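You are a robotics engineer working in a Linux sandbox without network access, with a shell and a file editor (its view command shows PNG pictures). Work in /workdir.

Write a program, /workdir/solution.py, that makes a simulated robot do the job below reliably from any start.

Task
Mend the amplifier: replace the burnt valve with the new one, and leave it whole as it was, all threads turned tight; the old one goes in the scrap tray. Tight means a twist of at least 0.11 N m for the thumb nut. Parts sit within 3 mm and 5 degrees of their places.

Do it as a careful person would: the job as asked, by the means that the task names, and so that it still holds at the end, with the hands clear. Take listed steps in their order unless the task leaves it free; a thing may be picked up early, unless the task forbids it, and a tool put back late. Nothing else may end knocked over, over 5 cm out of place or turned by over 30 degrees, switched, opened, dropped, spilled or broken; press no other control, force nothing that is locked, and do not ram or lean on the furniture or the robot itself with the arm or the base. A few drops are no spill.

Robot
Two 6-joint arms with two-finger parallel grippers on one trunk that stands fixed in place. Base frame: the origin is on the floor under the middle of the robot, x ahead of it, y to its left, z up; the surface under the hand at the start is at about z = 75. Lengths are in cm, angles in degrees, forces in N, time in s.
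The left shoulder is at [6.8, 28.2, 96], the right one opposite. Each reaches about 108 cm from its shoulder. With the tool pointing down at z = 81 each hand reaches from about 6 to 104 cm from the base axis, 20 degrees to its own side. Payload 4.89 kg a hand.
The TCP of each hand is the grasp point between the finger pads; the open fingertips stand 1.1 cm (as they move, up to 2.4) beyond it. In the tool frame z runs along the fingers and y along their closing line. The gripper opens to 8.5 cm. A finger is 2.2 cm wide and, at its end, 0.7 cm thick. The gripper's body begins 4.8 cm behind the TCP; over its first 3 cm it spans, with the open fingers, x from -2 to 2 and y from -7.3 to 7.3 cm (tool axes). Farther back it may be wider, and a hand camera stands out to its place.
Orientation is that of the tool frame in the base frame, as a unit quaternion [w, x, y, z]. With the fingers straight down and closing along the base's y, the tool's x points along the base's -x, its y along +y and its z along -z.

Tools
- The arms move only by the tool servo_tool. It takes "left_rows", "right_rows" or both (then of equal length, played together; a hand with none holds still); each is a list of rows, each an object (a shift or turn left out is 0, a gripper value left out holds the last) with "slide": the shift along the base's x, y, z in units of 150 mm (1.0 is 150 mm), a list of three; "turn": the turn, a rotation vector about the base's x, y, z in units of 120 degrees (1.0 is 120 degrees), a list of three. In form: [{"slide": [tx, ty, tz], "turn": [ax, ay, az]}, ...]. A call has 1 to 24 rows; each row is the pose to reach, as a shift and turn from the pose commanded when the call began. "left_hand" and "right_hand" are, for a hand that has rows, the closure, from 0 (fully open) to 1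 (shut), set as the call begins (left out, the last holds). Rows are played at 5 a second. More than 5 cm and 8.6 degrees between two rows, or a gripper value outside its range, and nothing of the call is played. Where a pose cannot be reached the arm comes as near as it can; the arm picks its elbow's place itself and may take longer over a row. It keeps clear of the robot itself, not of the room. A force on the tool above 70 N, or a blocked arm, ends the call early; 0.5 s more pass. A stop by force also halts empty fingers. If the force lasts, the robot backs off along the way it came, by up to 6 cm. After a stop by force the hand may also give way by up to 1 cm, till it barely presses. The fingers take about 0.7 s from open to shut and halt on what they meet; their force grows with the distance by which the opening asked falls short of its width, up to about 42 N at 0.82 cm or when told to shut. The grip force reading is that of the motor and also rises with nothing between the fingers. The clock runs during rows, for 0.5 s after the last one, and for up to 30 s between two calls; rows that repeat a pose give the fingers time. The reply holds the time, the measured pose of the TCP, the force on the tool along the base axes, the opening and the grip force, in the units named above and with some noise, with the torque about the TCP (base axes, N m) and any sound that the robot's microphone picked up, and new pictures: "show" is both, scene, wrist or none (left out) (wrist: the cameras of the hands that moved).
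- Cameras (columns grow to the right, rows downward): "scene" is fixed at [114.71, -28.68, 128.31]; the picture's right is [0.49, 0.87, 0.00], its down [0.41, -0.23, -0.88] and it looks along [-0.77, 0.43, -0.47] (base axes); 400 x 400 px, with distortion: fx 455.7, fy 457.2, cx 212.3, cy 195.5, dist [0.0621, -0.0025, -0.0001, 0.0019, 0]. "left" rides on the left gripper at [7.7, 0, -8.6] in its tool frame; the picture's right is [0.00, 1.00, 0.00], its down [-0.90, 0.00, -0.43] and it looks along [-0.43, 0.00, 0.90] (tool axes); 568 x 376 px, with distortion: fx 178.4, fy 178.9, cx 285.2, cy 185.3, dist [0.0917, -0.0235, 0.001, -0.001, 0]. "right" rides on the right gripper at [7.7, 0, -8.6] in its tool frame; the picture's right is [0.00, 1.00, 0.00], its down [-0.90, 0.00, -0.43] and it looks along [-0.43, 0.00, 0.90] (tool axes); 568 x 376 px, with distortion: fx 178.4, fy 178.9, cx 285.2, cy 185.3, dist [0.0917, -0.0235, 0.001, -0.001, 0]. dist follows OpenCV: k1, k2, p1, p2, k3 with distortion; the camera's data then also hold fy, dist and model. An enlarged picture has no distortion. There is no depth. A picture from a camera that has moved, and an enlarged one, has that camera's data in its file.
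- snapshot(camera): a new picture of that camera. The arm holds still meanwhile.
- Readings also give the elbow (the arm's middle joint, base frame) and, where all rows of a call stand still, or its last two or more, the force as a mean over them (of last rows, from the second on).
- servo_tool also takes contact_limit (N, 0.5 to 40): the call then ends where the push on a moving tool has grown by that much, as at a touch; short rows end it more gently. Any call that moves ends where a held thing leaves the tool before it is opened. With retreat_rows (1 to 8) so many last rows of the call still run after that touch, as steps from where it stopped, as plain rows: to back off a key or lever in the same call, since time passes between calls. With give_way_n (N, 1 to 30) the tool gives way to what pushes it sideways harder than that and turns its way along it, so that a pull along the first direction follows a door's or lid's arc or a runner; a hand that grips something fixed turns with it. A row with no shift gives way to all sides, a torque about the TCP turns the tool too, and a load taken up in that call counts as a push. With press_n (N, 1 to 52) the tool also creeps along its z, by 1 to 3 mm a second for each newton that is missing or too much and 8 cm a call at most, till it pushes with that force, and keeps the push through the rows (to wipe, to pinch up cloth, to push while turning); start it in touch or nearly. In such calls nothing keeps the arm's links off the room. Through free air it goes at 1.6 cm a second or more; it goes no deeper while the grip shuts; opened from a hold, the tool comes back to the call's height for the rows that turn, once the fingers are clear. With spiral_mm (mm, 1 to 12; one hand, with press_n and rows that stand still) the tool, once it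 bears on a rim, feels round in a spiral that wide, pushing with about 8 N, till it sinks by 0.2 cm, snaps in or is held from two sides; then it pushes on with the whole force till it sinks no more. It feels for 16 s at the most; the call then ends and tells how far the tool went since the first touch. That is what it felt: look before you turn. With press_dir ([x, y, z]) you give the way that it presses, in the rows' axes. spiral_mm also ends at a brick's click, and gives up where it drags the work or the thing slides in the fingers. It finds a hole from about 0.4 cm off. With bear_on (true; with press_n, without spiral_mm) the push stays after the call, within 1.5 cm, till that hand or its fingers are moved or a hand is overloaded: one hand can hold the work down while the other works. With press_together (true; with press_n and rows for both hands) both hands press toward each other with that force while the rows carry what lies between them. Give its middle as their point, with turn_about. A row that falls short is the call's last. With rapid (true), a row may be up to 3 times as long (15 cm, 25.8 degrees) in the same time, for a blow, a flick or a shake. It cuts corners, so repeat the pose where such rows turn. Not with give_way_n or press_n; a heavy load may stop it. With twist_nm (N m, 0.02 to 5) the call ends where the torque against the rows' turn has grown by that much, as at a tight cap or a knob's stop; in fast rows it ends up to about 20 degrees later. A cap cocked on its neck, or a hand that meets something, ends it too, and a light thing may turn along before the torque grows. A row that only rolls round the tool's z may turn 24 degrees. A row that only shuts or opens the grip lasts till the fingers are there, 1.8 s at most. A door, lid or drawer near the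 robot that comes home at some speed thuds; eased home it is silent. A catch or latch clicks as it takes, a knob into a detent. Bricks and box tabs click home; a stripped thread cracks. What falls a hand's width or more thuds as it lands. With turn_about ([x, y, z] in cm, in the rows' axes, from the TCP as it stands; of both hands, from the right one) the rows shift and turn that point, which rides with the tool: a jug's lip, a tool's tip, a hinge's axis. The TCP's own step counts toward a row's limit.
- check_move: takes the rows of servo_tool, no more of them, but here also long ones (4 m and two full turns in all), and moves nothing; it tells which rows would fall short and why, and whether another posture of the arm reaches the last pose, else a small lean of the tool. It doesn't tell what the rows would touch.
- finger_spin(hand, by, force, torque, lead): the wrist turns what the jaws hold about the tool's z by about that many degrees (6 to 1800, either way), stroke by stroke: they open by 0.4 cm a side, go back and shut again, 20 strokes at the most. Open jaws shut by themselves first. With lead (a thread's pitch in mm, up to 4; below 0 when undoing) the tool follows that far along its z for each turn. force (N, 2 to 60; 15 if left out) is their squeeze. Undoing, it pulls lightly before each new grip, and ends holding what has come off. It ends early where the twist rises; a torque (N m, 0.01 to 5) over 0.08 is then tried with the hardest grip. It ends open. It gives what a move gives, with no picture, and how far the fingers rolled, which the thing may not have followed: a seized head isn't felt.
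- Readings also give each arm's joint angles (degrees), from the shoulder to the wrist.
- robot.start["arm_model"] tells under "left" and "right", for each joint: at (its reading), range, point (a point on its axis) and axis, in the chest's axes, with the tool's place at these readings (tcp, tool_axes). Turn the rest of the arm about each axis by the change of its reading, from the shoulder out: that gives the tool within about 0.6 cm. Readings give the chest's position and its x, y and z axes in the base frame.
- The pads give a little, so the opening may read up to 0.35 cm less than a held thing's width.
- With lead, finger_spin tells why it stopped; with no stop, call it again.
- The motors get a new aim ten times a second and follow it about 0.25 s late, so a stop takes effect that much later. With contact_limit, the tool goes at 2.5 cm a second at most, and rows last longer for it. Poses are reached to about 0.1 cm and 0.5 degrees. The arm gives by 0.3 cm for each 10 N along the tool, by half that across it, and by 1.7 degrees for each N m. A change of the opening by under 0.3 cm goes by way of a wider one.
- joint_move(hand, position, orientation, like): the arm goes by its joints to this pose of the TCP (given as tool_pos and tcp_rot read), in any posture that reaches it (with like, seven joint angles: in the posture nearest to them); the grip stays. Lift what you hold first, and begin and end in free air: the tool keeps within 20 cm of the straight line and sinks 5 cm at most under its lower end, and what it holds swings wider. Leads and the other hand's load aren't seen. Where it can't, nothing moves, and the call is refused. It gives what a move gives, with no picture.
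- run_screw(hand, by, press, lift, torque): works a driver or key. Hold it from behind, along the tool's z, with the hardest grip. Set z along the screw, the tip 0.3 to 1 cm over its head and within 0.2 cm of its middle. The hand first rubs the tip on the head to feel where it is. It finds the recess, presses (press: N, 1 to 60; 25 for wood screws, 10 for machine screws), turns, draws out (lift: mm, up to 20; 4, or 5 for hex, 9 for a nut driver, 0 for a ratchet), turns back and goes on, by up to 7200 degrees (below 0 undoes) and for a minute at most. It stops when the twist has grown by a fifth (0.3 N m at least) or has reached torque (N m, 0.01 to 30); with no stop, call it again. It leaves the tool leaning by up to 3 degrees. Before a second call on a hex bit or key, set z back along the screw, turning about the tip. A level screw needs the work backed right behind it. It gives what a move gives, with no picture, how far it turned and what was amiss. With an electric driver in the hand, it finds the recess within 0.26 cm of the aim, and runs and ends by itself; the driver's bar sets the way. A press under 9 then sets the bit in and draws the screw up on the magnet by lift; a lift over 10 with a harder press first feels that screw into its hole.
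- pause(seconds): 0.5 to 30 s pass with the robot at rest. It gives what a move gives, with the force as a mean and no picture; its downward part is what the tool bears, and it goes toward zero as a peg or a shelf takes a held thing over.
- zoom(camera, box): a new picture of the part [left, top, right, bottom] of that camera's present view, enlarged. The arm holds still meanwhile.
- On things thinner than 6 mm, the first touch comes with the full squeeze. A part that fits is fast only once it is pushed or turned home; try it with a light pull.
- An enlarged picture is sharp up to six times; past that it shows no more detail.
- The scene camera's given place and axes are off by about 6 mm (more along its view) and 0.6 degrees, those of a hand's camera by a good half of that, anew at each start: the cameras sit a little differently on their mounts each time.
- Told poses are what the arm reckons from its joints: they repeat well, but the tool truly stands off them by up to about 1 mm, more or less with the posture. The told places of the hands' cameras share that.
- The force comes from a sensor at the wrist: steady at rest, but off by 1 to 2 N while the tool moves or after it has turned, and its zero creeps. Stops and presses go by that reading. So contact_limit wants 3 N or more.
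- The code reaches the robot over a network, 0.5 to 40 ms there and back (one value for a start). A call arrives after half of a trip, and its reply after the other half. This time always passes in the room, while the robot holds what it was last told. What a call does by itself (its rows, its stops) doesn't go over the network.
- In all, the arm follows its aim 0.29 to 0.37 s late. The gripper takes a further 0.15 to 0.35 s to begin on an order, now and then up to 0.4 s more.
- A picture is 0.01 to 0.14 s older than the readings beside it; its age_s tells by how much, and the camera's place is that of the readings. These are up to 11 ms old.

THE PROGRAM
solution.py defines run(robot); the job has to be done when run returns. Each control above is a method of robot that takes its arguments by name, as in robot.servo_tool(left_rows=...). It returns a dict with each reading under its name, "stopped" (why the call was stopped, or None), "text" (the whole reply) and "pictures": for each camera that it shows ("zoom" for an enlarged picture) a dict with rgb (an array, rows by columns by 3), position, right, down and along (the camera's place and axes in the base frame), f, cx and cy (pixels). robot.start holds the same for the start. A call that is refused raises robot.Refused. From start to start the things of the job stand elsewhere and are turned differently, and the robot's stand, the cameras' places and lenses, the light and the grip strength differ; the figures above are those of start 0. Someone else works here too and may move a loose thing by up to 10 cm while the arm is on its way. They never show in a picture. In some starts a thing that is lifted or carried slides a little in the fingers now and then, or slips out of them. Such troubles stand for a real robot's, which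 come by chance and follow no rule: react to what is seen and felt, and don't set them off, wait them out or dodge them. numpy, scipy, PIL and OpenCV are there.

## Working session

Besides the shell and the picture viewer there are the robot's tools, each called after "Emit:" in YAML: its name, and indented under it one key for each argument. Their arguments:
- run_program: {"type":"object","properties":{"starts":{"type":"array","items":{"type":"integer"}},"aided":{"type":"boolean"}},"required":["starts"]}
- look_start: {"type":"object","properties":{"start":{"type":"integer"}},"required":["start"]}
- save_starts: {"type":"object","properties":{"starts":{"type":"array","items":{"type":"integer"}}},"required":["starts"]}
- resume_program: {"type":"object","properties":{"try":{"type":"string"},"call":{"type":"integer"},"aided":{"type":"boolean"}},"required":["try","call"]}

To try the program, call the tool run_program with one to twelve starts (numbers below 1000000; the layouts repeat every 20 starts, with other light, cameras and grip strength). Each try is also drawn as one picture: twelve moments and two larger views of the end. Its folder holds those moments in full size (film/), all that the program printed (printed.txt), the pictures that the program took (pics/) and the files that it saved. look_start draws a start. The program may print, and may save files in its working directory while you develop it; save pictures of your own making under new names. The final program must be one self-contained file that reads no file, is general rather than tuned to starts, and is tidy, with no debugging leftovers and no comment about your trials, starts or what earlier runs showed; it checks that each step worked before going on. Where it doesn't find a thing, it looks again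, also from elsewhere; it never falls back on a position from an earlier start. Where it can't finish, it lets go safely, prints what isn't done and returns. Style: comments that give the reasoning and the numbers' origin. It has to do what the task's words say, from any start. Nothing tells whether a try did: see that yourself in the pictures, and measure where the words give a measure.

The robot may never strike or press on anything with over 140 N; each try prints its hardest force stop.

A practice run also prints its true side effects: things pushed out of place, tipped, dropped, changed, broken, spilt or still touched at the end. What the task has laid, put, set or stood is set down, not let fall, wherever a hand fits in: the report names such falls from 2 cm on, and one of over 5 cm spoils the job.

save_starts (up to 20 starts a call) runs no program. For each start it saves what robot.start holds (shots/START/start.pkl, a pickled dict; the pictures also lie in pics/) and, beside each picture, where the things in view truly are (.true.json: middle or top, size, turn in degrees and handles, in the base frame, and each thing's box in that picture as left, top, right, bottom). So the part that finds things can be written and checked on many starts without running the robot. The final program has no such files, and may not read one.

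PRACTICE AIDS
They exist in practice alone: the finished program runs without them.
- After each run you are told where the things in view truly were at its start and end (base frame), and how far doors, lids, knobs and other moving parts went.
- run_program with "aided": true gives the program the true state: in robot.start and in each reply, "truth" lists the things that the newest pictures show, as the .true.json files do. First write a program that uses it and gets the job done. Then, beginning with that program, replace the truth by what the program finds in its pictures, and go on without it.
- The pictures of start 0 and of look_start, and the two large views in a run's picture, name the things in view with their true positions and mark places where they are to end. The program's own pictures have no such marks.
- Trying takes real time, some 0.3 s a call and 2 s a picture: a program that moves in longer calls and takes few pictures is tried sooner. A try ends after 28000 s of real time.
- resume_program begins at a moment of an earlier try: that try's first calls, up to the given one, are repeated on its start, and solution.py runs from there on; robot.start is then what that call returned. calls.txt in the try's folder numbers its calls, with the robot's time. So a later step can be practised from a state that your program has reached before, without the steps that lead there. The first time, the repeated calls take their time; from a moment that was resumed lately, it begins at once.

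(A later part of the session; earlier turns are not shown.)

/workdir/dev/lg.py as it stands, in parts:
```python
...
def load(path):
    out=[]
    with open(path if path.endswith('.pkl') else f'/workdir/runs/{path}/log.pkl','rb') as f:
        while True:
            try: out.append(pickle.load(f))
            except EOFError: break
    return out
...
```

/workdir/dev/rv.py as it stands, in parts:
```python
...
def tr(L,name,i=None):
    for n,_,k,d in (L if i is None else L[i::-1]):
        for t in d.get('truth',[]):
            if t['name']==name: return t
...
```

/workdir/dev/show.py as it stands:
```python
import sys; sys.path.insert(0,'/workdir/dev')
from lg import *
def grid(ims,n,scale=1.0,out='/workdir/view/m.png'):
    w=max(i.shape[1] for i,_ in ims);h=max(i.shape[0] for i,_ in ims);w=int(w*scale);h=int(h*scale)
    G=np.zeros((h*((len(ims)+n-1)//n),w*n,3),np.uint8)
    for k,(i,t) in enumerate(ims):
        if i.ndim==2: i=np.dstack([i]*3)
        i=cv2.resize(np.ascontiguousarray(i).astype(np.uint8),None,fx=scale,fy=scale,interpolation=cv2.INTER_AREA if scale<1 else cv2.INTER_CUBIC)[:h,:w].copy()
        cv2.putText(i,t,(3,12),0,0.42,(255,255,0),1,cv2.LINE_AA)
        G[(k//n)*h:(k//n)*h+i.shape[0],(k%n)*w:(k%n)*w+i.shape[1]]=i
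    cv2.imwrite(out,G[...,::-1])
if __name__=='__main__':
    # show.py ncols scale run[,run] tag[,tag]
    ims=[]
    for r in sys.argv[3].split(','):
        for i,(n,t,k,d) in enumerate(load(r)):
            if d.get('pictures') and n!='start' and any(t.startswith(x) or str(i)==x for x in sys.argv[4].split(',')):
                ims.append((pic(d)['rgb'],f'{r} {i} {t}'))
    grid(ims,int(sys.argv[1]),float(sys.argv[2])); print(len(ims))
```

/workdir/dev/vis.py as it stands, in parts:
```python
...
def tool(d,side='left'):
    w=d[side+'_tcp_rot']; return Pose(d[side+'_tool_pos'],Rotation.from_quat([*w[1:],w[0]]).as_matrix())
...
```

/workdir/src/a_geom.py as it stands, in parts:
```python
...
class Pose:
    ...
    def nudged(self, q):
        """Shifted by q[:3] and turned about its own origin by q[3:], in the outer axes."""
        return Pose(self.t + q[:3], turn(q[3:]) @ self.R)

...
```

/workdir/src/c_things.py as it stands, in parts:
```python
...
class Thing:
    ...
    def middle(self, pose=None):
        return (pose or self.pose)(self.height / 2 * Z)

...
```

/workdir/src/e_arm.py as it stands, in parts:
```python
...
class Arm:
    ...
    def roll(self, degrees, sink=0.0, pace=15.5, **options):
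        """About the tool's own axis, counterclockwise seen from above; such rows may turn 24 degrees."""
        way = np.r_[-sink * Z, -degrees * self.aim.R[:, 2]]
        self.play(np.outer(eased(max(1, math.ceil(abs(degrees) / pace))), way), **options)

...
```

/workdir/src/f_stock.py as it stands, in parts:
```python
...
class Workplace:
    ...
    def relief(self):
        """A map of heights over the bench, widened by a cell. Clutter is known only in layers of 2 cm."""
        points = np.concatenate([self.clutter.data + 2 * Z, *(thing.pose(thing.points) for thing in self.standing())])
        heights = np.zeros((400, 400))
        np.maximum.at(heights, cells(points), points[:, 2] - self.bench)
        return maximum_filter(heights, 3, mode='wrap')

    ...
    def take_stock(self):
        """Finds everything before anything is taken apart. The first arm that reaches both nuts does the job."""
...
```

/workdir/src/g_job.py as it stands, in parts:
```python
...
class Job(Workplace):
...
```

```bash
cd /workdir; cat src/g_job.py
```

```text
# ---------------------------------------------------------------- handling

ROOM = 1.4      # the jaws open this much wider than a part
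SQUEEZE = 0.8   # and shut this much narrower, which gives about their full force
STEEPEST = 60   # the hand's largest lean, camera up: there its wrist just clears the bench
PITCH = 0.08    # of the studs: a nut rises by 0.5 cm in the six and a quarter turns that free it
TIGHT = 0.17    # N m: half as much again as is asked; the pads slip from about 0.2 on
# Where guard or nut stands on a stud's end, it is tried at these shifts; they fit within about 0.12 cm.
FEEL_ROUND = [np.zeros(3), *ring(0.13, 6), *ring(0.27, 10)]


class Job(Workplace):
    def __init__(self, robot):
        super().__init__(robot)
        self.bumps = []          # poses at which the hand met something unforeseen
        self.setbacks = 0        # in the present step

    def risk(self, hand, opening, part):
        """How much of the hand, and of the camera's line of sight, would be within 1 cm of something."""
        points = hand(np.concatenate([hand_skin(opening), np.linspace(self.arm.camera.t, 2 * Z, 12)]))
        gaps = np.min([thing.gap(points) for thing in self.standing(but=part)], axis=0)
        risk = np.sum(np.maximum(0, 1 - gaps) ** 2) + 5 * np.sum(gaps == 0)
        # The clutter's outline is rough, so it counts for less.
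        risk += 0.1 * np.sum(np.maximum(0, 1 - self.clutter.query(points)[0]) ** 2)
        return risk + 10 * sum(span(hand.t, bump.t) < 3 and angle(hand.R[:, 0], bump.R[:, 0]) < 25
                               for bump in self.bumps)

    def best(self, part, options):
        """Of these poses of the hand, each with what speaks against it, the clearest that the arm reaches.
        A wrist near the middle of its range breaks ties."""
        arm, opening = self.arm, 2 * part.radius + ROOM
        options = [(hand, cost + abs(arm.posture(hand)[1]) / 1000) for hand, cost in options if arm.reaches(hand)]
        if not options:
            raise Failure(f'the arm does not reach where the {part.name} needs it')
        return min(options, key=lambda option: self.risk(option[0], opening, part) + option[1])[0]

    def descend(self, goal):
        if self.arm.feel(goal):
            self.bumps.append(goal)
            raise Setback('the hand met something on its way down')

    def usual(self, part, pose, hand):
        """The usual grip shuts from front to back, so that the fingers pass between the power valves.
        A nut that is to be screwed on needs most of the wrist's range for its first turn."""
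        if part in self.nuts and not part.fitted:
            return self.arm.posture(hand)[1] > 140
        return angle(hand.R[:, 0], self.arm.sign * pose.R[:, 1]) < 7

    def grips(self, part):
        """The poses in which the hand can take the part, and what speaks against each."""
        pose, (height, beyond) = part.pose, part.hold
        point = pose(height * Z)
        if pose.tilt < 10 or not part.round:
            hands = [pose @ hand_at(height * Z, yaw) for yaw in range(-90, 270, 15 if part.round else 180)]
            turns = [(hand.R, 0.3 * (not self.usual(part, pose, hand))) for hand in hands]
        elif pose.tilt > 170:
            turns = [(hand_at(point, yaw, -30).R, 0) for yaw in range(0, 360, 15)]
        else:
            # The jaws shut across its axis. With the camera down at the part's top end, the hand can
            # then swing it upright; any other grip only serves to carry it to where there is room.
            yaw = heading(pose.R[:, 2]) + 180
            ways = [(yaw, lean) for lean in (-30, -15, 0, 15)] + [(yaw + 180, lean) for lean in (15, 0)]
            turns = [(hand_at(point, *way).R, 3 * (way != ways[0] and pose.tilt > 55)) for way in ways]
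        floor = part.middle()[2] - part.depth(pose.R)
        for R, cost in turns:
            hand = Pose(point - beyond * R[:, 2], R)
            tips = hand(hand_parts(2 * part.radius)[0, 0])[:, 2].min()
            yield hand + max(0, floor + 0.2 - tips) * Z, cost

    def reach_for(self, part):
        """Ends with the open jaws round the part. It is looked at from just above and again from
        there, since it may be moved while the hand is on its way."""
        arm, hand = self.arm, self.best(part, self.grips(part))
        grip = part.pose.inverse() @ hand
        above = (part.middle()[2] + part.depth(part.pose.R) + 3.6 - hand.t[2]) * Z
        self.travel(hand, 2 * part.radius + ROOM)
        self.descend(hand + above)
        self.glance(part)
        arm.move(part.pose @ grip + above)
        self.descend(part.pose @ grip)
        self.glance(part)
        self.descend(part.pose @ grip)

    def take(self, part):
        """Ends with the part in the fingers, a little over where it was."""
        arm = self.arm
        if part.lost:
            part.fitted = False
            self.find(part)
        self.reach_for(part)
        if part in self.nuts and span(part.pose.t, self.amplifier.pose(part.home.t)) < 0.4:
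            self.unscrew(part)
        else:
            arm.jaws(2 * part.radius - SQUEEZE)
        if abs(arm.opening - 2 * part.radius) > 0.4:
            part.lost = True
            raise Setback(f'the jaws did not shut on the {part.name}')
        held = arm.pose.inverse() @ part.pose
        # The jaws have centred the part between them.
        arm.load, arm.held, part.fitted = part, held - held(part.hold[0] * Z)[1] * Y, False
        # The valve leaves its socket at 10 N, the other parts with less.
        if arm.feel(arm.aim + 1.5 * Z, force=20):
            self.release()
            part.lost = True
            raise Setback(f'the {part.name} is stuck')

    def check_hold(self):
        """Sees how the load sits in the fingers. The camera looks along the plane in which it can slide
        and so judges that plane poorly; a slide straight down is believed if it explains the picture."""
        arm, part = self.arm, self.arm.load
        views = [arm.look(part.middle(arm.pose @ arm.held), part.extent + 1.5, past_load=False)]
        hand, was = arm.pose, arm.pose @ arm.held
        pose = search(views, part.shape, [was], lattice(1.2, 0.03, [hand.R[:, 2]]), 0.05)
        arm.held, simple = fit(views, part.shape, hand.inverse() @ pose, (HELD / 10, 0.05, 0.3, HELD, HELD, HELD), hand)
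        if simple < 0.6:
            pose = search(views, part.shape, turned(part, was, [hand.R[:, 1]], 20),
                          lattice(1.2, 0.06, hand.R.T[[0, 2]]), 0.06)
            held, agreement = fit(views, part.shape, hand.inverse() @ pose, (0.2, 0.05, 0.2, HELD, 2, HELD), hand)
            if agreement > simple + 0.1:
                arm.held = held

    def slant(self):
        """The lean at which the hand would hold its load upright."""
        axis = self.arm.held.R[:, 2]
        return math.degrees(math.atan2(axis[0], -axis[2]))

    def fetch(self, part):
        """Ends with the part upright in the fingers. One that has fallen over is stood up on the bench
        first, a quarter turn at a time."""
        for _ in range(5):
            if not self.arm.load:
                self.take(part)
            self.check_hold()
            if abs(self.slant()) < 6:
                return
            self.park(part)
        raise Setback(f'the {part.name} would not stand up')

    def set_down(self, hand):
        """Lowers the load until it bears on what is under it, which should be about here, and lets go."""
        arm = self.arm
        arm.move(hand.at_height(arm.aim.t[2]))
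        if arm.feel(hand + 0.9 * Z) or not arm.feel(hand - 1.2 * Z, pace=0.1):
            self.bumps.append(hand)
            raise Setback(f'the {arm.load.name} did not come down where it should')
        self.release()
        self.rise()

    def release(self):
        part = self.arm.let_go()
        self.arm.jaws(2 * part.radius + ROOM)

    def lowered(self, spot, lean):
        """The hand's best pose with its load resting on the spot. A hand that leans far keeps its wrist on the
        robot's side, where the bench ends. It turns no more than it must, and lays a part head away."""
        arm, part = self.arm, self.arm.load
        if part.round:
            yaws = range(135, 226, 15) if lean > 20 else range(0, 360, 15)
            turns = [hand_at(spot, yaw, lean).R @ arm.held.R for yaw in yaws]
        else:
            turns = [self.amplifier.pose.R]
        hands = [(part.resting(R) + spot) @ arm.held.inverse() for R in turns]
        return self.best(part, [(hand, angle(hand.R[:, 0], arm.aim.R[:, 0]) / 200 - 2 * R[0, 2])
                                for hand, R in zip(hands, turns)])

    def park(self, part):
        """Sets the load down on the bench where there is most room, upright if the grip allows it."""
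        arm, spots = self.arm, self.work_area(1)
        lean = STEEPEST + 3 - (STEEPEST + 3 - self.slant()) % 90
        if abs(lean - self.slant()) < 45:
            outline = np.linspace(-1, 1, 7)[:, None] * self.amplifier.pose.R[:, 1] * (part.half_length - part.radius)
        else:
            # The hand that will stand it up needs room for its camera.
            outline = np.linspace(0, 12, 7)[:, None] * X
        points = (spots[:, None] + outline).reshape(-1, 3)
        # The fifth nearest point of the clutter, since a stain on the mat may have left a few.
        gaps = [self.clutter.query(points, [5])[0][:, 0], *(thing.gap(points) for thing in self.standing())]
        room = np.min(gaps, axis=0).reshape(len(spots), -1).min(1) - part.radius
        merit = np.minimum(room, 6) - 0.05 * np.linalg.norm(spots - self.amplifier.pose.t, axis=1)
        spot = next(spot for spot in spots[np.argsort(-merit)]
                    if arm.posture(hand_at(spot + 24 * Z))[0] > 1 and all(span(spot, b.t) > 5 for b in self.bumps))
        hand = self.lowered(spot, lean)
        self.carry(hand)
        self.set_down(hand)
        part.pose = hand @ arm.held

    def clear_away(self, part):
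        self.fetch(part)
        self.park(part)

    def discard(self, part):
        """Lays the valve in the tray: leaning far over, its foot is set down and the rest follows.
        Should it slip and fall in, it is laid there anew, unless the fingers cannot get at it."""
        if self.setbacks > 2 and not self.arm.load and self.in_tray(part):
            return
        self.look_again(self.tray)
        arm, tray = self.arm, self.tray
        if not arm.load:
            self.take(part)
        self.check_hold()
        hand = self.lowered(tray.pose(0.4 * Z), min((self.slant() - 45) % 180 - 45, STEEPEST - 3))
        self.carry(hand)
        arm.move(hand.at_height(max(arm.aim.t[2], hand.t[2] + 4)))
        was = tray.pose.t
        self.glance(tray)
        self.set_down(hand + (tray.pose.t - was))
        part.lost = True
        if not self.in_tray(part):
            raise Setback(f'the {part.name} is not in the tray')

    def in_tray(self, part):
        if part.lost:
            self.find(part)
        return np.all(abs(self.tray.pose.inverse()(part.middle())) < (5.2, 3.95, 3.5))

    # ---- putting together

    def hand_home(self, part):
        """The hand's pose with the part at its home, turned as it was; before it is taken, in the usual grip."""
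        arm, home = self.arm, self.amplifier.pose @ part.home
        held = arm.held if arm.load else hand_at(sum(part.hold) * Z, -90 * arm.sign).inverse()
        hands = [home @ Pose(R=turn(yaw * Z)) @ held.inverse() for yaw in range(0, 360, 15 if part.round else 360)]
        return self.best(part, [(hand, 10 * (not self.usual(part, home, hand))) for hand in hands])

    def line_up(self, part):
        """A fresh look at where the part has to go: a nut's stud, or the two posts."""
        amplifier, hand = self.amplifier, self.hand_home(part)
        if part in self.nuts:
            self.place_amplifier(amplifier.pose + self.sight(STUD, level(part.home.t, 13.5), hand, 2 * X))
        else:
            aside = 6, 6 * np.sign(hand.R[:, 1] @ (hand.t - self.arm.shoulder)), 0
            left, right = (self.sight(POST, way * STUD_AT + 12.5 * Z, hand, aside) for way in (1, -1))
            swing = math.degrees((right - left) @ amplifier.pose.R[:, 0] / (2 * STUD_AT[1]))
            self.place_amplifier(amplifier.pose.nudged(np.r_[(left + right) / 2, swing * Z]))

    def seat(self, part, rim, shifts, has_taken):
        """Brings the part to its home and lowers it. If it is off, it stops on a rim that much higher."""
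        arm = self.arm
        self.line_up(part)
        self.fetch(part)
        home = self.hand_home(part) @ arm.held
        self.carry(home @ arm.held.inverse())
        self.check_hold()
        hand, arm.heard = home @ arm.held.inverse(), ''
        for shift in shifts:
            over = hand + shift + (rim + 0.4) * Z
            arm.move(over.at_height(max(arm.aim.t[2], over.t[2])))
            if arm.feel(over) and arm.pose.t[2] > over.t[2] + 0.6:
                break
            arm.move(over.at_height(arm.aim.t[2]), within=0.04)
            arm.feel(hand + shift - 0.6 * Z, pace=0.1)
            if has_taken(arm.pose.t[2] - hand.t[2]):
                return self.release()
            arm.feel(arm.aim.at_height(over.t[2]), force=15)
        self.amplifier.lost = True
        raise Setback(f'the {part.name} did not go home')

    def confirm(self, part):
        """Checks that the part sits at its home as closely as the task asks. It was felt to go there,
        so a fainter sight of it will do."""
        home = self.amplifier.pose @ part.home
        self.rise()
        part.lost = True
        if not self.inspect(part, home, doubt=0.7):
            raise Setback(f'the {part.name} is not seen at its place')
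        if np.linalg.norm(part.pose.t - home.t) > 0.3 or part.pose.tilt > 5:
            raise Setback(f'the {part.name} does not sit right')
        part.fitted = True

    def plug_in(self, part, rim, force):
        """Valve and can are fast once they are heard to snap in."""
        def snaps(_):
            if 'snap' not in self.arm.heard:
                self.arm.press(force)
            return 'snap' in self.arm.heard
        self.seat(part, rim, FEEL_ROUND[:1], snaps)
        self.confirm(part)

    def put_guard_on(self):
        """The studs' ends stand 1.2 over its plate; it is on when it has sunk by half of that."""
        self.seat(self.guard, 1.2, FEEL_ROUND, lambda high: high < 0.6)
        self.confirm(self.guard)

    # ---- threads; a call of finger_spin lasts for a good two turns

    def unscrew(self, nut):
        """Three calls do it unless the pads slip. The hand rises by the lead even then, so it is
        set back each time to a height that suits the nut anywhere on its thread."""
        arm, start = self.arm, self.arm.aim
        for _ in range(8):
            arm.spin(by=-1800, force=60, lead=-10 * PITCH)
            if 'come off' in arm.stopped:
                nut.pose += (arm.pose.t[2] - start.t[2]) * Z
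                return
            arm.move(Pose(start.t + 3 * PITCH * Z, arm.aim.R), within=0.06)
        nut.lost = True
        raise Setback(f'the {nut.name} does not come off')

    def start_thread(self, high):
        """Turns the nut on about its own axis; it has taken if it then withstands a light pull. Its foot
        stands 0.45 high where it has slipped over the stud's end, and 0.8 where it has not."""
        arm = self.arm
        if high > 0.9:
            return False
        axis = ((arm.pose @ arm.held).t - arm.pose.t).tolist()
        arm.roll(-300, sink=0.05 + PITCH, turn_about=axis)
        if arm.feel(arm.aim + 0.6 * Z, pace=0.1):
            return True
        arm.roll(300, turn_about=axis)
        return False

    def tighten(self, nut):
        """Runs the nut down, then proves the twist with the hardest grip. Tells whether it is tight."""
        arm = self.arm
        hand = hand_at(self.amplifier.pose(nut.home.t) + sum(nut.hold) * Z)
        hand = hand_at(hand.t, -arm.posture(hand)[1])
        for _ in range(5):
            arm.move(hand + 3 * PITCH * Z, within=0.06)
            arm.spin(by=1800, force=15, torque=TIGHT, lead=10 * PITCH)
            if arm.stopped:
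                break
        # A weak grip may slip before the first twist is reached; the second is still over what is asked.
        for twist in (TIGHT, TIGHT, 0.13):
            arm.move(hand, within=0.06)
            arm.jaws(0)
            arm.roll(-45, pace=2.5, twist_nm=twist)
            tight = bool(arm.stopped)
            # The torque reads roughly in motion. The thread gains 0.013 N m a degree, so this makes sure.
            arm.roll(-10)
            arm.jaws(2 * nut.radius + ROOM)
            if tight:
                break
        return tight

    def screw_on(self, nut):
        self.seat(nut, 0.85, FEEL_ROUND, self.start_thread)
        if not self.tighten(nut):
            raise Setback(f'the {nut.name} does not come tight')
        self.confirm(nut)

    # ---- the whole

    def withdraw(self):
        """After a setback: straight up, with the load if it comes along freely."""
        arm = self.arm
        if arm.load and arm.feel(arm.aim + Z, force=15):
            arm.let_go().lost = True
        if not arm.load:
            arm.jaws(min(arm.opening + 1, 8.5))
        self.rise()

    def persist(self, step, *arguments):
        self.setbacks = 0
        while self.setbacks < 10:
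            try:
                if self.setbacks:
                    self.withdraw()
                if self.amplifier.lost:
                    self.look_again(self.amplifier)
                return step(*arguments)
            except Setback as setback:
                print(f'{setback}; trying again')
                self.setbacks += 1
        raise Failure('too many setbacks')

    def give_up(self):
        """Puts down what is held, on a free place or else on whatever is under it, and clears the hand."""
        arm = self.arm
        try:
            self.withdraw()
            if arm.load:
                self.park(arm.load)
        except (Setback, Failure):
            if arm.load:
                arm.feel(arm.aim.at_height(self.bench))
                self.release()
        self.retire(arm)

    def steps(self):
        """Rims: the socket stands 0.5 over the seated valve's foot, its skirt 0.8 over the can's.
        Forces: the valve snaps in at 12 N and the can at 4."""
        return [('find the things', self.take_stock),
                *((f'take off the {part.name}', self.clear_away, part) for part in (*self.nuts, self.guard, self.can)),
                ('lay the burnt valve in the tray', self.discard, self.burnt),
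                ('plug in the new valve', self.plug_in, self.valve, 0.5, 18),
                ('put the can back', self.plug_in, self.can, 0.8, 8),
                ('put the guard back', self.put_guard_on),
                *((f'screw the {nut.name} tight', self.screw_on, nut) for nut in self.nuts),
                ('take the hand away', lambda: self.retire(self.arm))]


def run(robot):
    job = Job(robot)
    steps = job.steps()
    try:
        while steps:
            job.persist(*steps[0][1:])
            steps.pop(0)
        print('The amplifier is mended.')
    except (Failure, robot.Refused) as failure:
        print(f'Stopped: {failure}. Not done: {"; ".join(step[0] for step in steps)}.')
        with contextlib.suppress(Setback, robot.Refused):
            job.give_up()
```

```bash
cd /workdir; cat dev/trace.py dev/x4.py dev/x5.py dev/x6.py dev/rv.py dev/replay.py dev/ev.sh; ls runs
```

```text
# ---- development only
import pickle, time as _time
class Logged:
    def __init__(self, robot):
        self._r, self.start, self.Refused = robot, robot.start, robot.Refused
        self._f = open('log.pkl', 'wb'); self.n = -1; self.clock = 0; self.truth = {}
        self._put('start', {}, robot.start)
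    def _put(self, name, kw, r):
        self.n += 1; self.clock = r.get('clock', self.clock)
        if r.get('truth'): self.truth = r['truth']
        d = dict(r)
        d['pictures'] = {c: {**p, 'rgb': cv2.imencode('.png', p['rgb'])[1]} for c, p in r.get('pictures', {}).items()}
        pickle.dump((name, '/'.join(_stack[-2:]), kw, d), self._f); self._f.flush()
        heard = [l for l in r['text'].split('\n') if 'heard' in l]
        if r['stopped'] or heard or name == 'finger_spin':
            s = 'right' if 'right_rows' in kw or kw.get('hand') == 'right' else 'left'
            _note(f"! {name} {(r['stopped'] or '')[:70]} {heard} pos {r[s + '_tool_pos']} F {r[s + '_wrist_force']} T {r[s + '_ft_torque'][2]} w {r[s + '_width']}")
    def __getattr__(self, name):
        fn = getattr(self._r, name)
        def call(**kw):
            r = fn(**kw); self._put(name, kw, r); return r
        return call
_stack = []; _R = []; _ev = []
def _note(s): print(f"{_R[0].n:4d} {_R[0].clock:6.1f} " + ' ' * len(_stack) + s, file=_ev[0], flush=True)
def _show(x):
    if isinstance(x, Pose): return f"[{x.t[0]:.2f} {x.t[1]:.2f} {x.t[2]:.2f} y{x.yaw:.1f} t{x.tilt:.1f}]"
    if isinstance(x, Thing): return x.name
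    if isinstance(x, (float, np.floating)): return f"{x:.2f}"
    if isinstance(x, np.ndarray) and x.size < 7: return str(np.round(x, 2))
    if isinstance(x, (bool, int, str, np.bool_)): return str(x)
    if isinstance(x, tuple): return ' '.join(map(_show, x))
    return ''
_TRUE = {'guard': 'valve guard', 'can': 'screening can', 'left nut': 'thumb nut', 'right nut': 'thumb nut'}
def _err(th, pose):
    ts = [t for t in _R[0].truth if t['name'] == _TRUE.get(th.name, th.name) and 'centre' in t]
    if not ts or pose is None: return ''
    mid = pose((2.85 if 'valve' in th.name else 6.95 if th.name == 'amplifier' else th.height / 2) * Z + (3 * X if th.name == 'amplifier' else 0))
    t = min(ts, key=lambda t: np.linalg.norm(mid - t['centre']))
    return f" ERR {th.name} {np.round(mid - t['centre'], 2)} tilt {pose.tilt:.1f}/{t.get('tilt')}"
def _wrap(owner, name):
    fn = getattr(owner, name)
    def wrapped(self, *a, **k):
        th = next((x for x in a if isinstance(x, Thing)), None)
        _note(f"{name} {_show(a)}"); _stack.append(name + (':' + th.name if th else ''))
        try: out = fn(self, *a, **k)
        except Exception as e:
            _stack.pop(); _note(f"{name} RAISED {e}"); raise
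        _stack.pop()
        if name == 'check_hold': _note(f"= held {_show(self.arm.held)} slant {self.slant():.1f}" + _err(self.arm.load, self.arm.pose @ self.arm.held))
        elif name in ('glance', 'inspect'): _note(f"= {_show(out)} {_show(th.pose)}" + _err(th, th.pose))
        elif _show(out): _note(f"= {_show(out)}")
        return out
    setattr(owner, name, wrapped)
for _n in 'calibrate find inspect glance sight survey retire'.split(): _wrap(Workplace, _n)
for _n in 'best take check_hold park discard seat confirm unscrew start_thread screw_on withdraw set_down tighten'.split():
    if hasattr(Job, _n): _wrap(Job, _n)
_fit, _scan, _run = fit, scan, run
def fit(*a, **k):
    out = _fit(*a, **k)
    if not _stack or not _stack[-1].startswith('calibrate'): _note(f"fit {_show(out)}")
    return out
def scan(*a, **k):
    t = _time.process_time(); out = _scan(*a, **k); _note(f"scan {_time.process_time() - t:.1f}s {_show(tuple(out))}"); return out
def run(robot):
    _ev.append(open('events.txt', 'w')); _R.append(Logged(robot))
    (experiment if 'experiment' in globals() else _run)(_R[0])


# state at the start of each step, for resumed tries
def _pp(p): return p and (p.t, p.R)
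def _up(p): return p and Pose(*p)
def _dump(job):
    things = {t.name: (_pp(t.pose), t.fitted, t.lost) for t in (job.amplifier, job.tray, *job.parts)}
    arms = [(_pp(a.mount), a.load and a.load.name, _pp(a.held), _pp(a.aim), _pp(a.pose), a.opening) for a in job.arms]
    return dict(things=things, arms=arms, arm=job.arm and job.arms.index(job.arm), bench=job.bench,
                clutter=job.clutter and np.array(job.clutter.data), n=_R[0].n)
def restore(run, step):
    """The job as it stood before that step of that run."""
    s = pickle.load(open(f'/workdir/runs/{run}/state_{step}.pkl', 'rb'))
    robot = _R[0]; now = robot.start
    start = pickle.load(open(f'/workdir/runs/{run}/log.pkl', 'rb'))[3]
    for p in start['pictures'].values(): p['rgb'] = cv2.imdecode(p['rgb'], -1)
    robot.start = start; job = Job(robot)
    names = {t.name: t for t in (job.amplifier, job.tray, *job.parts)}
    for k, (p, f, l) in s['things'].items(): names[k].pose, names[k].fitted, names[k].lost = _up(p), f, l
    for a, (m, load, held, aim, pose, op) in zip(job.arms, s['arms']):
        a.mount, a.load, a.held, a.aim, a.pose, a.opening = _up(m), load and names[load], _up(held), _up(aim), _up(pose), op
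    job.arm, job.bench, job.clutter = job.arms[s['arm']], s['bench'], cKDTree(s['clutter'])
    _count[0] = step
    return job
_persist, _count = Job.persist, [0]
def _new_persist(self, step, *a):
    if self.arm: pickle.dump(_dump(self), open(f'state_{_count[0]}.pkl', 'wb'))
    _note(f'STEP {_count[0]}'); _count[0] += 1
    return _persist(self, step, *a)
Job.persist = _new_persist


# drops parts on purpose, to practise the recoveries
CHANCE = {'burnt valve': .7, 'new valve': .7, 'can': .45, 'guard': .15, 'left nut': .2, 'right nut': .2}
def experiment(robot):
    import os, zlib
    rng = np.random.default_rng(zlib.crc32(robot.start['pictures']['scene']['rgb'].tobytes()) + SEED)
    _note(os.getcwd())
    state = {'left': None, 'seen': set()}
    play, take, persist = Arm.play, Job.take, Job.persist
    def new_persist(self, step, *a):
        th = next((x for x in a if isinstance(x, Thing)), None)
        state['left'] = rng.uniform(2, 36) if th and rng.random() < CHANCE[th.name] else None
        return persist(self, step, *a)
    def new_play(self, rows, opening=None, **o):
        if self.load and state['left'] is not None and 'turn_about' not in o:
            far = np.linalg.norm(np.array(rows)[:, :3], axis=1)
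            if far[-1] > state['left']:
                k = int(np.argmax(far > state['left'])); state['left'] = None
                play(self, rows[:k + 1], opening, **o)
                _note(f'DROP {self.load.name} from {_show(self.pose @ self.held)}')
                w = 2 * self.load.radius
                play(self, [np.zeros(6)], w + 1)
                return play(self, [np.zeros(6)], w - 0.8)
            state['left'] -= far[-1]
        return play(self, rows, opening, **o)
    Arm.play, Job.persist = new_play, new_persist
    roll, jaws = Arm.roll, Arm.jaws
    def yaw(self, what):
        if _stack and _stack[-1].startswith('tighten'):
            pose = self.pose; self.look(pose(2 * Z), 3); self.pose = pose
            ts = [t for t in robot.truth if t['name'] == 'thumb nut']
            if ts: _note(f"YAW {what} {min(ts, key=lambda t: span(t['centre'], pose.t))['yaw']}")
    def new_roll(self, degrees, *a, **o):
        yaw(self, f'before {degrees}'); roll(self, degrees, *a, **o)
        if degrees == -10: yaw(self, 'after')
    Arm.roll = new_roll
    _run(robot)
SEED = 0


# drops parts on purpose, to practise the recoveries
CHANCE = {'burnt valve': .7, 'new valve': .7, 'can': .45, 'guard': .15, 'left nut': .2, 'right nut': .2}
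def experiment(robot):
    import os, zlib
    rng = np.random.default_rng(zlib.crc32(robot.start['pictures']['scene']['rgb'].tobytes()) + SEED)
    _note(os.getcwd())
    state = {'left': None, 'seen': set()}
    play, take, persist = Arm.play, Job.take, Job.persist
    def new_persist(self, step, *a):
        th = next((x for x in a if isinstance(x, Thing)), None)
        state['left'] = rng.uniform(2, 36) if th and rng.random() < CHANCE[th.name] else None
        return persist(self, step, *a)
    def new_play(self, rows, opening=None, **o):
        if self.load and state['left'] is not None and 'turn_about' not in o:
            far = np.linalg.norm(np.array(rows)[:, :3], axis=1)
            if far[-1] > state['left']:
                k = int(np.argmax(far > state['left'])); state['left'] = None
                play(self, rows[:k + 1], opening, **o)
                _note(f'DROP {self.load.name} from {_show(self.pose @ self.held)}')
                w = 2 * self.load.radius
                play(self, [np.zeros(6)], w + 1)
                return play(self, [np.zeros(6)], w - 0.8)
            state['left'] -= far[-1]
        return play(self, rows, opening, **o)
    Arm.play, Job.persist = new_play, new_persist
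    roll, jaws = Arm.roll, Arm.jaws
    def yaw(self, what):
        if _stack and _stack[-1].startswith('tighten'):
            pose = self.pose; self.look(pose(2 * Z), 3); self.pose = pose
            ts = [t for t in robot.truth if t['name'] == 'thumb nut']
            if ts: _note(f"YAW {what} {min(ts, key=lambda t: span(t['centre'], pose.t))['yaw']}")
    def new_roll(self, degrees, *a, **o):
        yaw(self, f'before {degrees}'); roll(self, degrees, *a, **o)
        if degrees == -10: yaw(self, 'after')
    Arm.roll = new_roll
    _run(robot)
SEED = 0
CHANCE = dict.fromkeys(CHANCE, 0)


def tru(robot, job, name):
    a = job.arm; p = a.pose; a.look(p(5 * Z), 6); a.pose = p
    return {t['name']: (t['centre'], t.get('tilt')) for t in robot.truth if t['name'] in name}
def experiment(robot):
    job = restore('022_start38', 7); arm = job.arm; can = job.can
    amp = job.amplifier.pose
    job.fetch(can)
    hand = amp @ can.home @ arm.held.inverse()
    _note(f'hand {_show(hand)} amp {_show(amp)}')
    job.travel(hand)
    job.check_hold()
    hand = amp @ can.home @ arm.held.inverse()
    for off in ((0, 0), (0.12, 0), (0, 0.15), (-0.15, -0.1), (0.2, -0.15)):
        off = level(off)
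        hit = arm.feel(hand + off + 1.3 * Z)
        _note(f'OFF {off} hit {hit} {_show(arm.pose)} ' + str(tru(robot, job, ('screening can', 'new valve'))))
        r = robot.servo_tool(left_rows=[{}] * 2, press_n=8, spiral_mm=3); arm.read(r); arm.aim = arm.pose
        _note(f'SPIRAL {r["text"][:400]!r}')
        _note(f'now {_show(arm.pose)} high {arm.pose.t[2] - hand.t[2]:.2f} ' + str(tru(robot, job, ('screening can', 'new valve'))))
        arm.feel(arm.aim + 1.5 * Z, force=20)
        job.rise(); job.travel(hand); job.check_hold()
        hand = amp @ can.home @ arm.held.inverse()
from vis import *
class Rb: pass
r0=Rb(); r0.start=pickle.load(open("/workdir/shots/0/start.pkl","rb"))
def setup(run):
    L=load(run); r=Rb(); r.start=pickle.load(open('/workdir/shots/0/start.pkl','rb')); W=Job(r); A=W.arm=W.arms[0]
    return L,W,A
def views_of(L,A,idx,mount):
    out=[]
    for i in idx:
        d=L[i][3]; last=next(L[j][3] for j in range(i,-1,-1) if 'left_width' in L[j][3])
        A.read(last); v=View(pic(d),mount)
        for part in hand_parts(A.opening)[:-2]: v.hide(A.pose(part.reshape(-1,3)))
        out.append(v)
    return out
def zooms(L,tag): return [i for i,(n,t,k,d) in enumerate(L) if n=='zoom' and t.split('/')[-1]==tag and k['camera']=='left']
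def tr(L,name,i=None):
    for n,_,k,d in (L if i is None else L[i::-1]):
        for t in d.get('truth',[]):
            if t['name']==name: return t
def mount_of(L,A):
    c=np.array(tr(L,'valve guard')['centre'])
    m,g=fit_mount(views_of(L,A,zooms(L,"calibrate")[:5],None),Job(r0).guard,Pose(c-.7*Z)); return m,g,0
# replay.py run : plays the log back through /workdir/solution.py to write the state files
import sys, os, pickle, shutil, cv2, tempfile
sys.path.insert(0,'/workdir')
import solution as S
run=sys.argv[1]; src=f'/workdir/runs/{run}'
f=open(src+'/log.pkl','rb')
def nxt():
    n,t,k,d=pickle.load(f)
    for p in d['pictures'].values(): p['rgb']=cv2.imdecode(p['rgb'],-1)
    return n,k,d
class R:
    Refused=type('Refused',(Exception,),{})
    def __getattr__(s,name):
        def call(**kw):
            n,k,d=nxt(); assert n==name,(n,name); return d
        return call
r=R(); r.start=nxt()[2]
d=tempfile.mkdtemp(); os.chdir(d)
try: S.run(r)
except BaseException as e: print('ended',repr(e))
for x in os.listdir(d):
    if x.startswith('state_'): shutil.copy(x,src)
print(os.popen('grep STEP events.txt').read()); shutil.rmtree(d)
#!/bin/sh
# ev.sh run from to [exclude-regex]
awk -v a=$2 -v b=$3 '$1>=a && $1<=b' /workdir/runs/$1/events.txt | sed 's/servo_tool stopped in row//; s/(left hand): the force on the tool changed by as m[uch]*//; s/  */ /g' | grep -v -E "${4:-^$}" | cut -c1-170
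002_start0
003_start0
004_start0
005_start0
006_start0
007_start0
008_start0
009_start0
010_start0
011_start0
012_start0
013_start0
013_start1
013_start10
013_start11
013_start2
013_start3
013_start4
013_start5
013_start6
013_start7
013_start8
013_start9
014_start0
014_start15
015_start1
015_start10
015_start11
015_start12
015_start2
015_start3
015_start4
015_start5
015_start6
015_start7
015_start8
015_start9
016_start0
016_start2
017_start0
018_start0
019_start0
019_start15
020_start10
020_start12
020_start13
020_start5
020_start7
020_start9
021_start1
021_start11
021_start2
021_start3
021_start4
021_start6
021_start8
021_start9
022_start21
022_start22
022_start23
022_start24
022_start26
022_start28
022_start29
022_start31
022_start34
022_start36
022_start37
022_start38
023_start38
```

```bash
cd /workdir; cat dev/vis.py dev/lg.py dev/ed.py dev/agr.py; sh dev/ev.sh 022_start21 0 110 'fit ' | head -90
```

```text
import sys; sys.path.insert(0,'/workdir/dev')
from show import *
import glob
for f in sorted(glob.glob('/workdir/src/*.py')): exec(compile(open(f).read(),f,'exec'))
def draw(v,shape,pose,col=(0,255,255),im=None,k=2):
    im=cv2.resize(v.rgb,None,fx=k,fy=k,interpolation=cv2.INTER_CUBIC) if im is None else im
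    for u in v.contour(shape,pose)[1]:
        if abs(u).max()<5000: cv2.circle(im,tuple(np.round(((u+.5)*k-.5)*8).astype(int).tolist()),6,col,-1,cv2.LINE_AA,3)
    return im
def truth(d,name): return [t for t in d.get('truth',[]) if t['name']==name]
def logs():
    M=pickle.load(open('/workdir/dev/mounts.pkl','rb'))
    for s in range(12):
        if s in (9,10): continue
        yield s,load('014_start0' if s==0 else f'015_start{s}'),M[s]
def view(d,q):
    v=View(pic(d)); v.camera=v.told@Pose().nudged(q[:6]); return v
def tool(d,side='left'):
    w=d[side+'_tcp_rot']; return Pose(d[side+'_tool_pos'],Rotation.from_quat([*w[1:],w[0]]).as_matrix())
def tagged(L,tag):
    last=None
    for n,t,k,d in L:
        if 'clock' in d: last=d
        if t==tag and k.get('camera')=='left': yield d,last
import pickle,sys,numpy as np,cv2
def load(path):
    out=[]
    with open(path if path.endswith('.pkl') else f'/workdir/runs/{path}/log.pkl','rb') as f:
        while True:
            try: out.append(pickle.load(f))
            except EOFError: break
    return out
def pic(d,cam=None):
    ps=d['pictures']; p=dict(ps[cam] if cam else list(ps.values())[0]); p['rgb']=cv2.imdecode(p['rgb'],1)
    for k in ('position','right','down','along'): p[k]=np.array(p[k],float)
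    return p
if __name__=='__main__':
    L=load(sys.argv[1]); t0,t1=float(sys.argv[2]),float(sys.argv[3]); names=sys.argv[4:]
    for i,(n,tag,kw,d) in enumerate(L):
        if t0<=d.get('clock',-1)<=t1:
            s='right' if 'right_rows' in kw or kw.get('hand')=='right' or kw.get('camera')=='right' else 'left'
            k={a:(len(b) if 'rows' in a else (round(b,2) if isinstance(b,float) else b)) for a,b in kw.items() if a not in('box','camera')}
            print(i,n[:5],tag,k,d['clock'],d[s+'_tool_pos'],'F',d[s+'_wrist_force'],'w',d[s+'_width'],'g',d[s+'_gripper_force'],(d['stopped'] or '')[:60],[l for l in d['text'].split('\n') if 'heard' in l],[(t['centre'],t['tilt']) for t in d.get('truth',[]) if t['name'] in names])
def sub(path, old, new, count=1):
    path='/workdir/src/'+path
    s=open(path).read()
    assert old in s, (path, old)
    open(path,'w').write(s.replace(old,new,count))
def between(path, a, b, new):
    path='/workdir/src/'+path
    s=open(path).read()
    i=s.index(a); j=s.index(b,i+1) if b else len(s)
    open(path,'w').write(s[:i]+new+s[j:])
import sys,re,glob,collections
st=collections.defaultdict(list)
for pat in sys.argv[1:]:
  for f in sorted(glob.glob(f'/workdir/runs/{pat}*/events.txt')):
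    last=None; cur=None; ctx=''
    for l in open(f):
        w=l.split(); 
        if len(w)<3: continue
        if w[2]=='fit': last=float(w[-1])
        elif w[2] in('inspect','glance','sight','check_hold') and 'RAISED' not in l:
            cur=w[2]+' '+' '.join(x for x in w[3:5] if x.isalpha())
            if w[2]=='sight': cur='sight '+l.split(']')[0].split()[-1][:4]
        elif (w[2]=='=' or 'RAISED' in l) and cur and last is not None:
            if cur.startswith('check_hold'):
                m=re.search(r'ERR ([a-z ]+) ',l); cur='check_hold '+(m.group(1) if m else '')
            st[cur.replace('left ','').replace('right ','')+(' NO' if 'False' in l or 'RAISED' in l else '')].append(last); cur=None; last=None
for k in sorted(st):
    v=sorted(st[k]); print(f'{k:30s} n={len(v):3d} low',v[:5],'med',v[len(v)//2],'max',v[-1])
 0 0.0 /workdir/runs/022_start21
 0 0.0 retire 
 1 2.9 retire 
 11 20.3 scan 1.3s [66.00 8.00 86.50 y0.0 t0.0] [66.00 9.50 86.50 y0.0 t0.0] [66.00 1.50 86.50 y0.0 t0.0]
 11 20.3 calibrate [66.00 8.00 86.50 y0.0 t0.0]
 24 40.8 = [66.05 7.97 86.52 y-0.1 t0.0]
 24 40.8 survey 
 48 76.7 find scrap tray 
 48 76.7 scan 1.3s [70.05 -12.03 75.02 y-90.0 t0.0] [70.55 -8.53 75.02 y80.0 t0.0] [68.55 -12.03 75.02 y-80.0 t0.0] [84.55 -2.53 75.02 y-60.0 t0.0]
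 48 76.7 inspect scrap tray [70.05 -12.03 75.02 y-90.0 t0.0]
 56 91.7 = True [70.04 -12.07 75.01 y-90.1 t0.0] ERR scrap tray [ 0.04 -0.07 0.01] tilt 0.0/0
 56 91.7 find new valve 
 56 91.7 scan 1.2s [64.05 32.17 75.02 y0.0 t0.0] [70.05 24.97 75.02 y0.0 t0.0] [83.55 10.27 75.02 y0.0 t0.0] [73.35 -7.43 75.41 y0.0 t0.0]
 56 91.7 inspect new valve [64.05 32.17 75.02 y0.0 t0.0]
 64 107.3 = True [64.06 31.95 75.06 y4.7 t0.0] ERR new valve [ 0.06 -0.05 0.11] tilt 0.0/0
 64 107.3 take left nut
 64 107.3 best left nut 
 64 107.3 = [66.06 16.47 90.62 y179.9 t180.0]
 67 114.6 glance left nut
 68 114.6 = [66.11 16.50 88.02 y-0.1 t0.0] ERR left nut [ 0.11 -0. 0.06] tilt 0.0/0
 70 117.7 glance left nut
 71 117.7 = [66.10 16.44 88.02 y-0.1 t0.0] ERR left nut [ 0.1 -0.06 0.06] tilt 0.0/0
 72 118.7 unscrew left nut
 73 191.1 ! finger_spin [] pos [66.04, 16.46, 90.83] F [-4.9, -3.3, -1.0] T 0.09 w 3.4
 77 262.1 ! finger_spin [] pos [66.03, 16.5, 90.99] F [-5.8, -3.7, -1.2] T 0.1 w 3.4
 79 327.7 ! finger_spin it has come off its thread and is still held [] pos [66.07, 16.48, 91.52] F [-5.3, -2.7, -1.5] T 0.11 w 2.21
 81 330.3 check_hold 
 82 330.3 = held [-0.19 -0.04 2.66 y-41.1 t179.2] slant -0.4 ERR left nut [-0.06 0.1 -0.08] tilt 0.3/2
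 82 330.3 park left nut
 82 330.3 best left nut 
 82 330.3 = [59.84 24.00 77.69 y180.0 t179.6]
 82 330.3 set_down [59.84 24.00 77.69 y180.0 t179.6]
 87 346.3 ! 13 [] pos [59.85, 24.03, 77.61] F [0.2, -0.5, 0.1] T 0.01 w 2.21
 89 350.1 take right nut
 89 350.1 best right nut 
 89 350.1 = [66.05 -0.53 90.62 y179.9 t180.0]
 91 354.3 glance right nut
 92 354.3 = [66.10 -0.54 88.02 y-0.1 t0.0] ERR right nut [ 0.1 -0.04 0.06] tilt 0.0/0
 94 357.4 glance right nut
 95 357.4 = [66.09 -0.55 88.02 y-0.1 t0.0] ERR right nut [ 0.09 -0.05 0.06] tilt 0.0/0
 96 358.3 unscrew right nut
 97 429.9 ! finger_spin [] pos [66.0, -0.46, 90.79] F [-4.5, -3.2, -1.1] T 0.13 w 3.4
 99 498.9 ! finger_spin [] pos [65.99, -0.49, 91.1] F [-4.7, -3.0, -1.0] T 0.12 w 3.4
 101 564.8 ! finger_spin it has come off its thread and is still held [] pos [66.02, -0.48, 91.57] F [-5.4, -2.4, -1.3] T 0.12 w 2.21
 103 567.4 check_hold 
 104 567.4 = held [-0.13 -0.04 2.69 y-50.8 t178.0] slant -2.0 ERR right nut [-0.03 0.13 -0.11] tilt 2.1/1
 104 567.4 park right nut
 104 567.4 best right nut 
 104 567.4 = [71.83 36.01 77.70 y-180.0 t178.0]
 104 567.4 set_down [71.83 36.01 77.70 y-180.0 t178.0]
 109 586.0 ! 14 [] pos [71.84, 36.02, 77.62] F [-0.2, -0.5, 0.7] T 0.0 w 2.21
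```

```bash
cd /workdir; cat > dev/fake.py <<'EOF'
# a robot that moves as told and shows the logged pictures in their order
from rv import *
import time
class Fake:
    Refused=type('Refused',(Exception,),{})
    def __init__(s,L,first=0):
        s.L=L; s.start=dict(L[0][3]); s.start['pictures']={c:pic(L[0][3],c) for c in L[0][3]['pictures']}
        s.z=[i for i,(n,t,k,d) in enumerate(L) if n=='zoom' and i>=first]
        s.state={k:v for k,v in s.start.items() if k!='pictures'}; s.path=[]; s.n=0
    def zoom(s,camera,box):
        s.i=s.z.pop(0); return {'pictures':{'zoom':pic(s.L[s.i][3])}}
    def put(s,side,p):
        q=Rotation.from_matrix(p.R).as_quat(); s.state[side+'_tool_pos']=p.t.tolist(); s.state[side+'_tcp_rot']=[q[3],*q[:3]]
    def servo_tool(s,**k):
        s.n+=1
        for side in('left','right'):
            if side+'_rows' in k:
                p0=tool(s.state,side); last=np.zeros(6)
                assert 1<=len(k[side+'_rows'])<=24
                for r in k[side+'_rows']:
                    q=np.r_[np.array(r['slide'])*15,np.array(r['turn'])*120]; p=p0.nudged(q); s.path.append(p)
                    assert np.linalg.norm((q-last)[:3])<5 and np.linalg.norm((q-last)[3:])<24; last=q
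                s.put(side,p)
                if side+'_hand' in k: s.state[side+'_width']=8.5*(1-k[side+'_hand'])
        return {**s.state,'stopped':None,'text':''}
EOF
cat > dev/t31.py <<'EOF'
from fake import *
import matplotlib
ims=[]
for run in sys.argv[1:]:
    L=load(run); r=Fake(L); J=Job(r); t=time.process_time()
    try: J.take_stock()
    except Exception as e:
        import traceback; traceback.print_exc(); continue
    print(run,'%.0fs'%(time.process_time()-t),'calls',r.n,'last pic',r.i,[ (th.name,np.round(th.middle()-tr(L,n)['centre'],2).tolist()) for th,n in((J.guard,'valve guard'),(J.tray,'scrap tray'),(J.valve,'new valve'))],len(J.clutter.data),flush=True)
    h=J.relief(); h=np.roll(h,130,axis=1)[70:210,60:280]
    im=cv2.applyColorMap(np.uint8(np.clip(h*16,0,255)),cv2.COLORMAP_TURBO)[::-1,::-1,::-1]
    im=cv2.resize(im,None,fx=2,fy=2,interpolation=cv2.INTER_NEAREST); cv2.putText(im,run,(5,20),0,.6,(255,255,255),1); ims.append(im)
    J.first_views=None; J.arms=[]; 
    pickle.dump(dict(clutter=np.array(J.clutter.data)),open(f'/tmp/{run}.pkl','wb'))
while len(ims)%3: ims.append(ims[0]*0)
cv2.imwrite('/workdir/view/m.png',np.vstack([np.hstack(ims[i:i+3]) for i in range(0,len(ims),3)])[...,::-1])
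EOF
sed -i '/^import matplotlib/d' dev/t31.py
cd dev; time python t31.py $(cd ../runs; ls -d 022*)
```

```text
022_start21 8s calls 41 last pic 64 [('guard', [0.05, -0.03, 0.07]), ('scrap tray', [0.04, -0.07, 0.01]), ('new valve', [0.06, -0.05, -0.08])] 7874
022_start22 7s calls 41 last pic 64 [('guard', [-0.02, -0.05, 0.12]), ('scrap tray', [-0.07, -0.07, 0.07]), ('new valve', [-0.04, 0.03, -0.12])] 7999
022_start23 8s calls 41 last pic 64 [('guard', [-0.03, 0.02, 0.05]), ('scrap tray', [-0.02, 0.01, 0.01]), ('new valve', [0.01, 0.07, -0.07])] 7580
022_start24 8s calls 41 last pic 64 [('guard', [0.04, -0.06, 0.03]), ('scrap tray', [-0.01, -0.06, -0.01]), ('new valve', [0.05, 0.01, -0.09])] 7824
022_start26 7s calls 41 last pic 64 [('guard', [-0.02, 0.0, 0.06]), ('scrap tray', [0.02, -0.0, -0.04]), ('new valve', [0.02, 0.02, -0.22])] 8143
022_start28 8s calls 41 last pic 64 [('guard', [0.08, 0.03, 0.15]), ('scrap tray', [0.06, -0.01, 0.09]), ('new valve', [0.05, 0.04, 0.02])] 8151
022_start29 8s calls 41 last pic 64 [('guard', [0.06, 0.08, 0.04]), ('scrap tray', [0.07, 0.08, 0.02]), ('new valve', [0.08, 0.05, -0.03])] 7264
022_start31 8s calls 41 last pic 64 [('guard', [0.02, 0.02, 0.07]), ('scrap tray', [0.04, 0.02, -0.01]), ('new valve', [0.01, -0.03, -0.1])] 7673
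022_start34 7s calls 41 last pic 64 [('guard', [-0.05, -0.02, -0.07]), ('scrap tray', [-0.05, -0.0, -0.13]), ('new valve', [-0.11, -0.01, -0.21])] 8027
022_start36 8s calls 41 last pic 64 [('guard', [0.01, -0.02, 0.07]), ('scrap tray', [0.0, -0.02, -0.04]), ('new valve', [0.01, -0.02, -0.12])] 8319
022_start37 8s calls 41 last pic 64 [('guard', [-0.01, -0.08, 0.15]), ('scrap tray', [-0.0, -0.08, 0.1]), ('new valve', [0.02, -0.06, -0.05])] 7963
022_start38 8s calls 41 last pic 64 [('guard', [0.0, -0.12, 0.1]), ('scrap tray', [-0.05, -0.11, 0.02]), ('new valve', [0.04, -0.09, -0.0])] 7501
real	1m31.850s
user	1m30.075s
sys	0m5.479s
```

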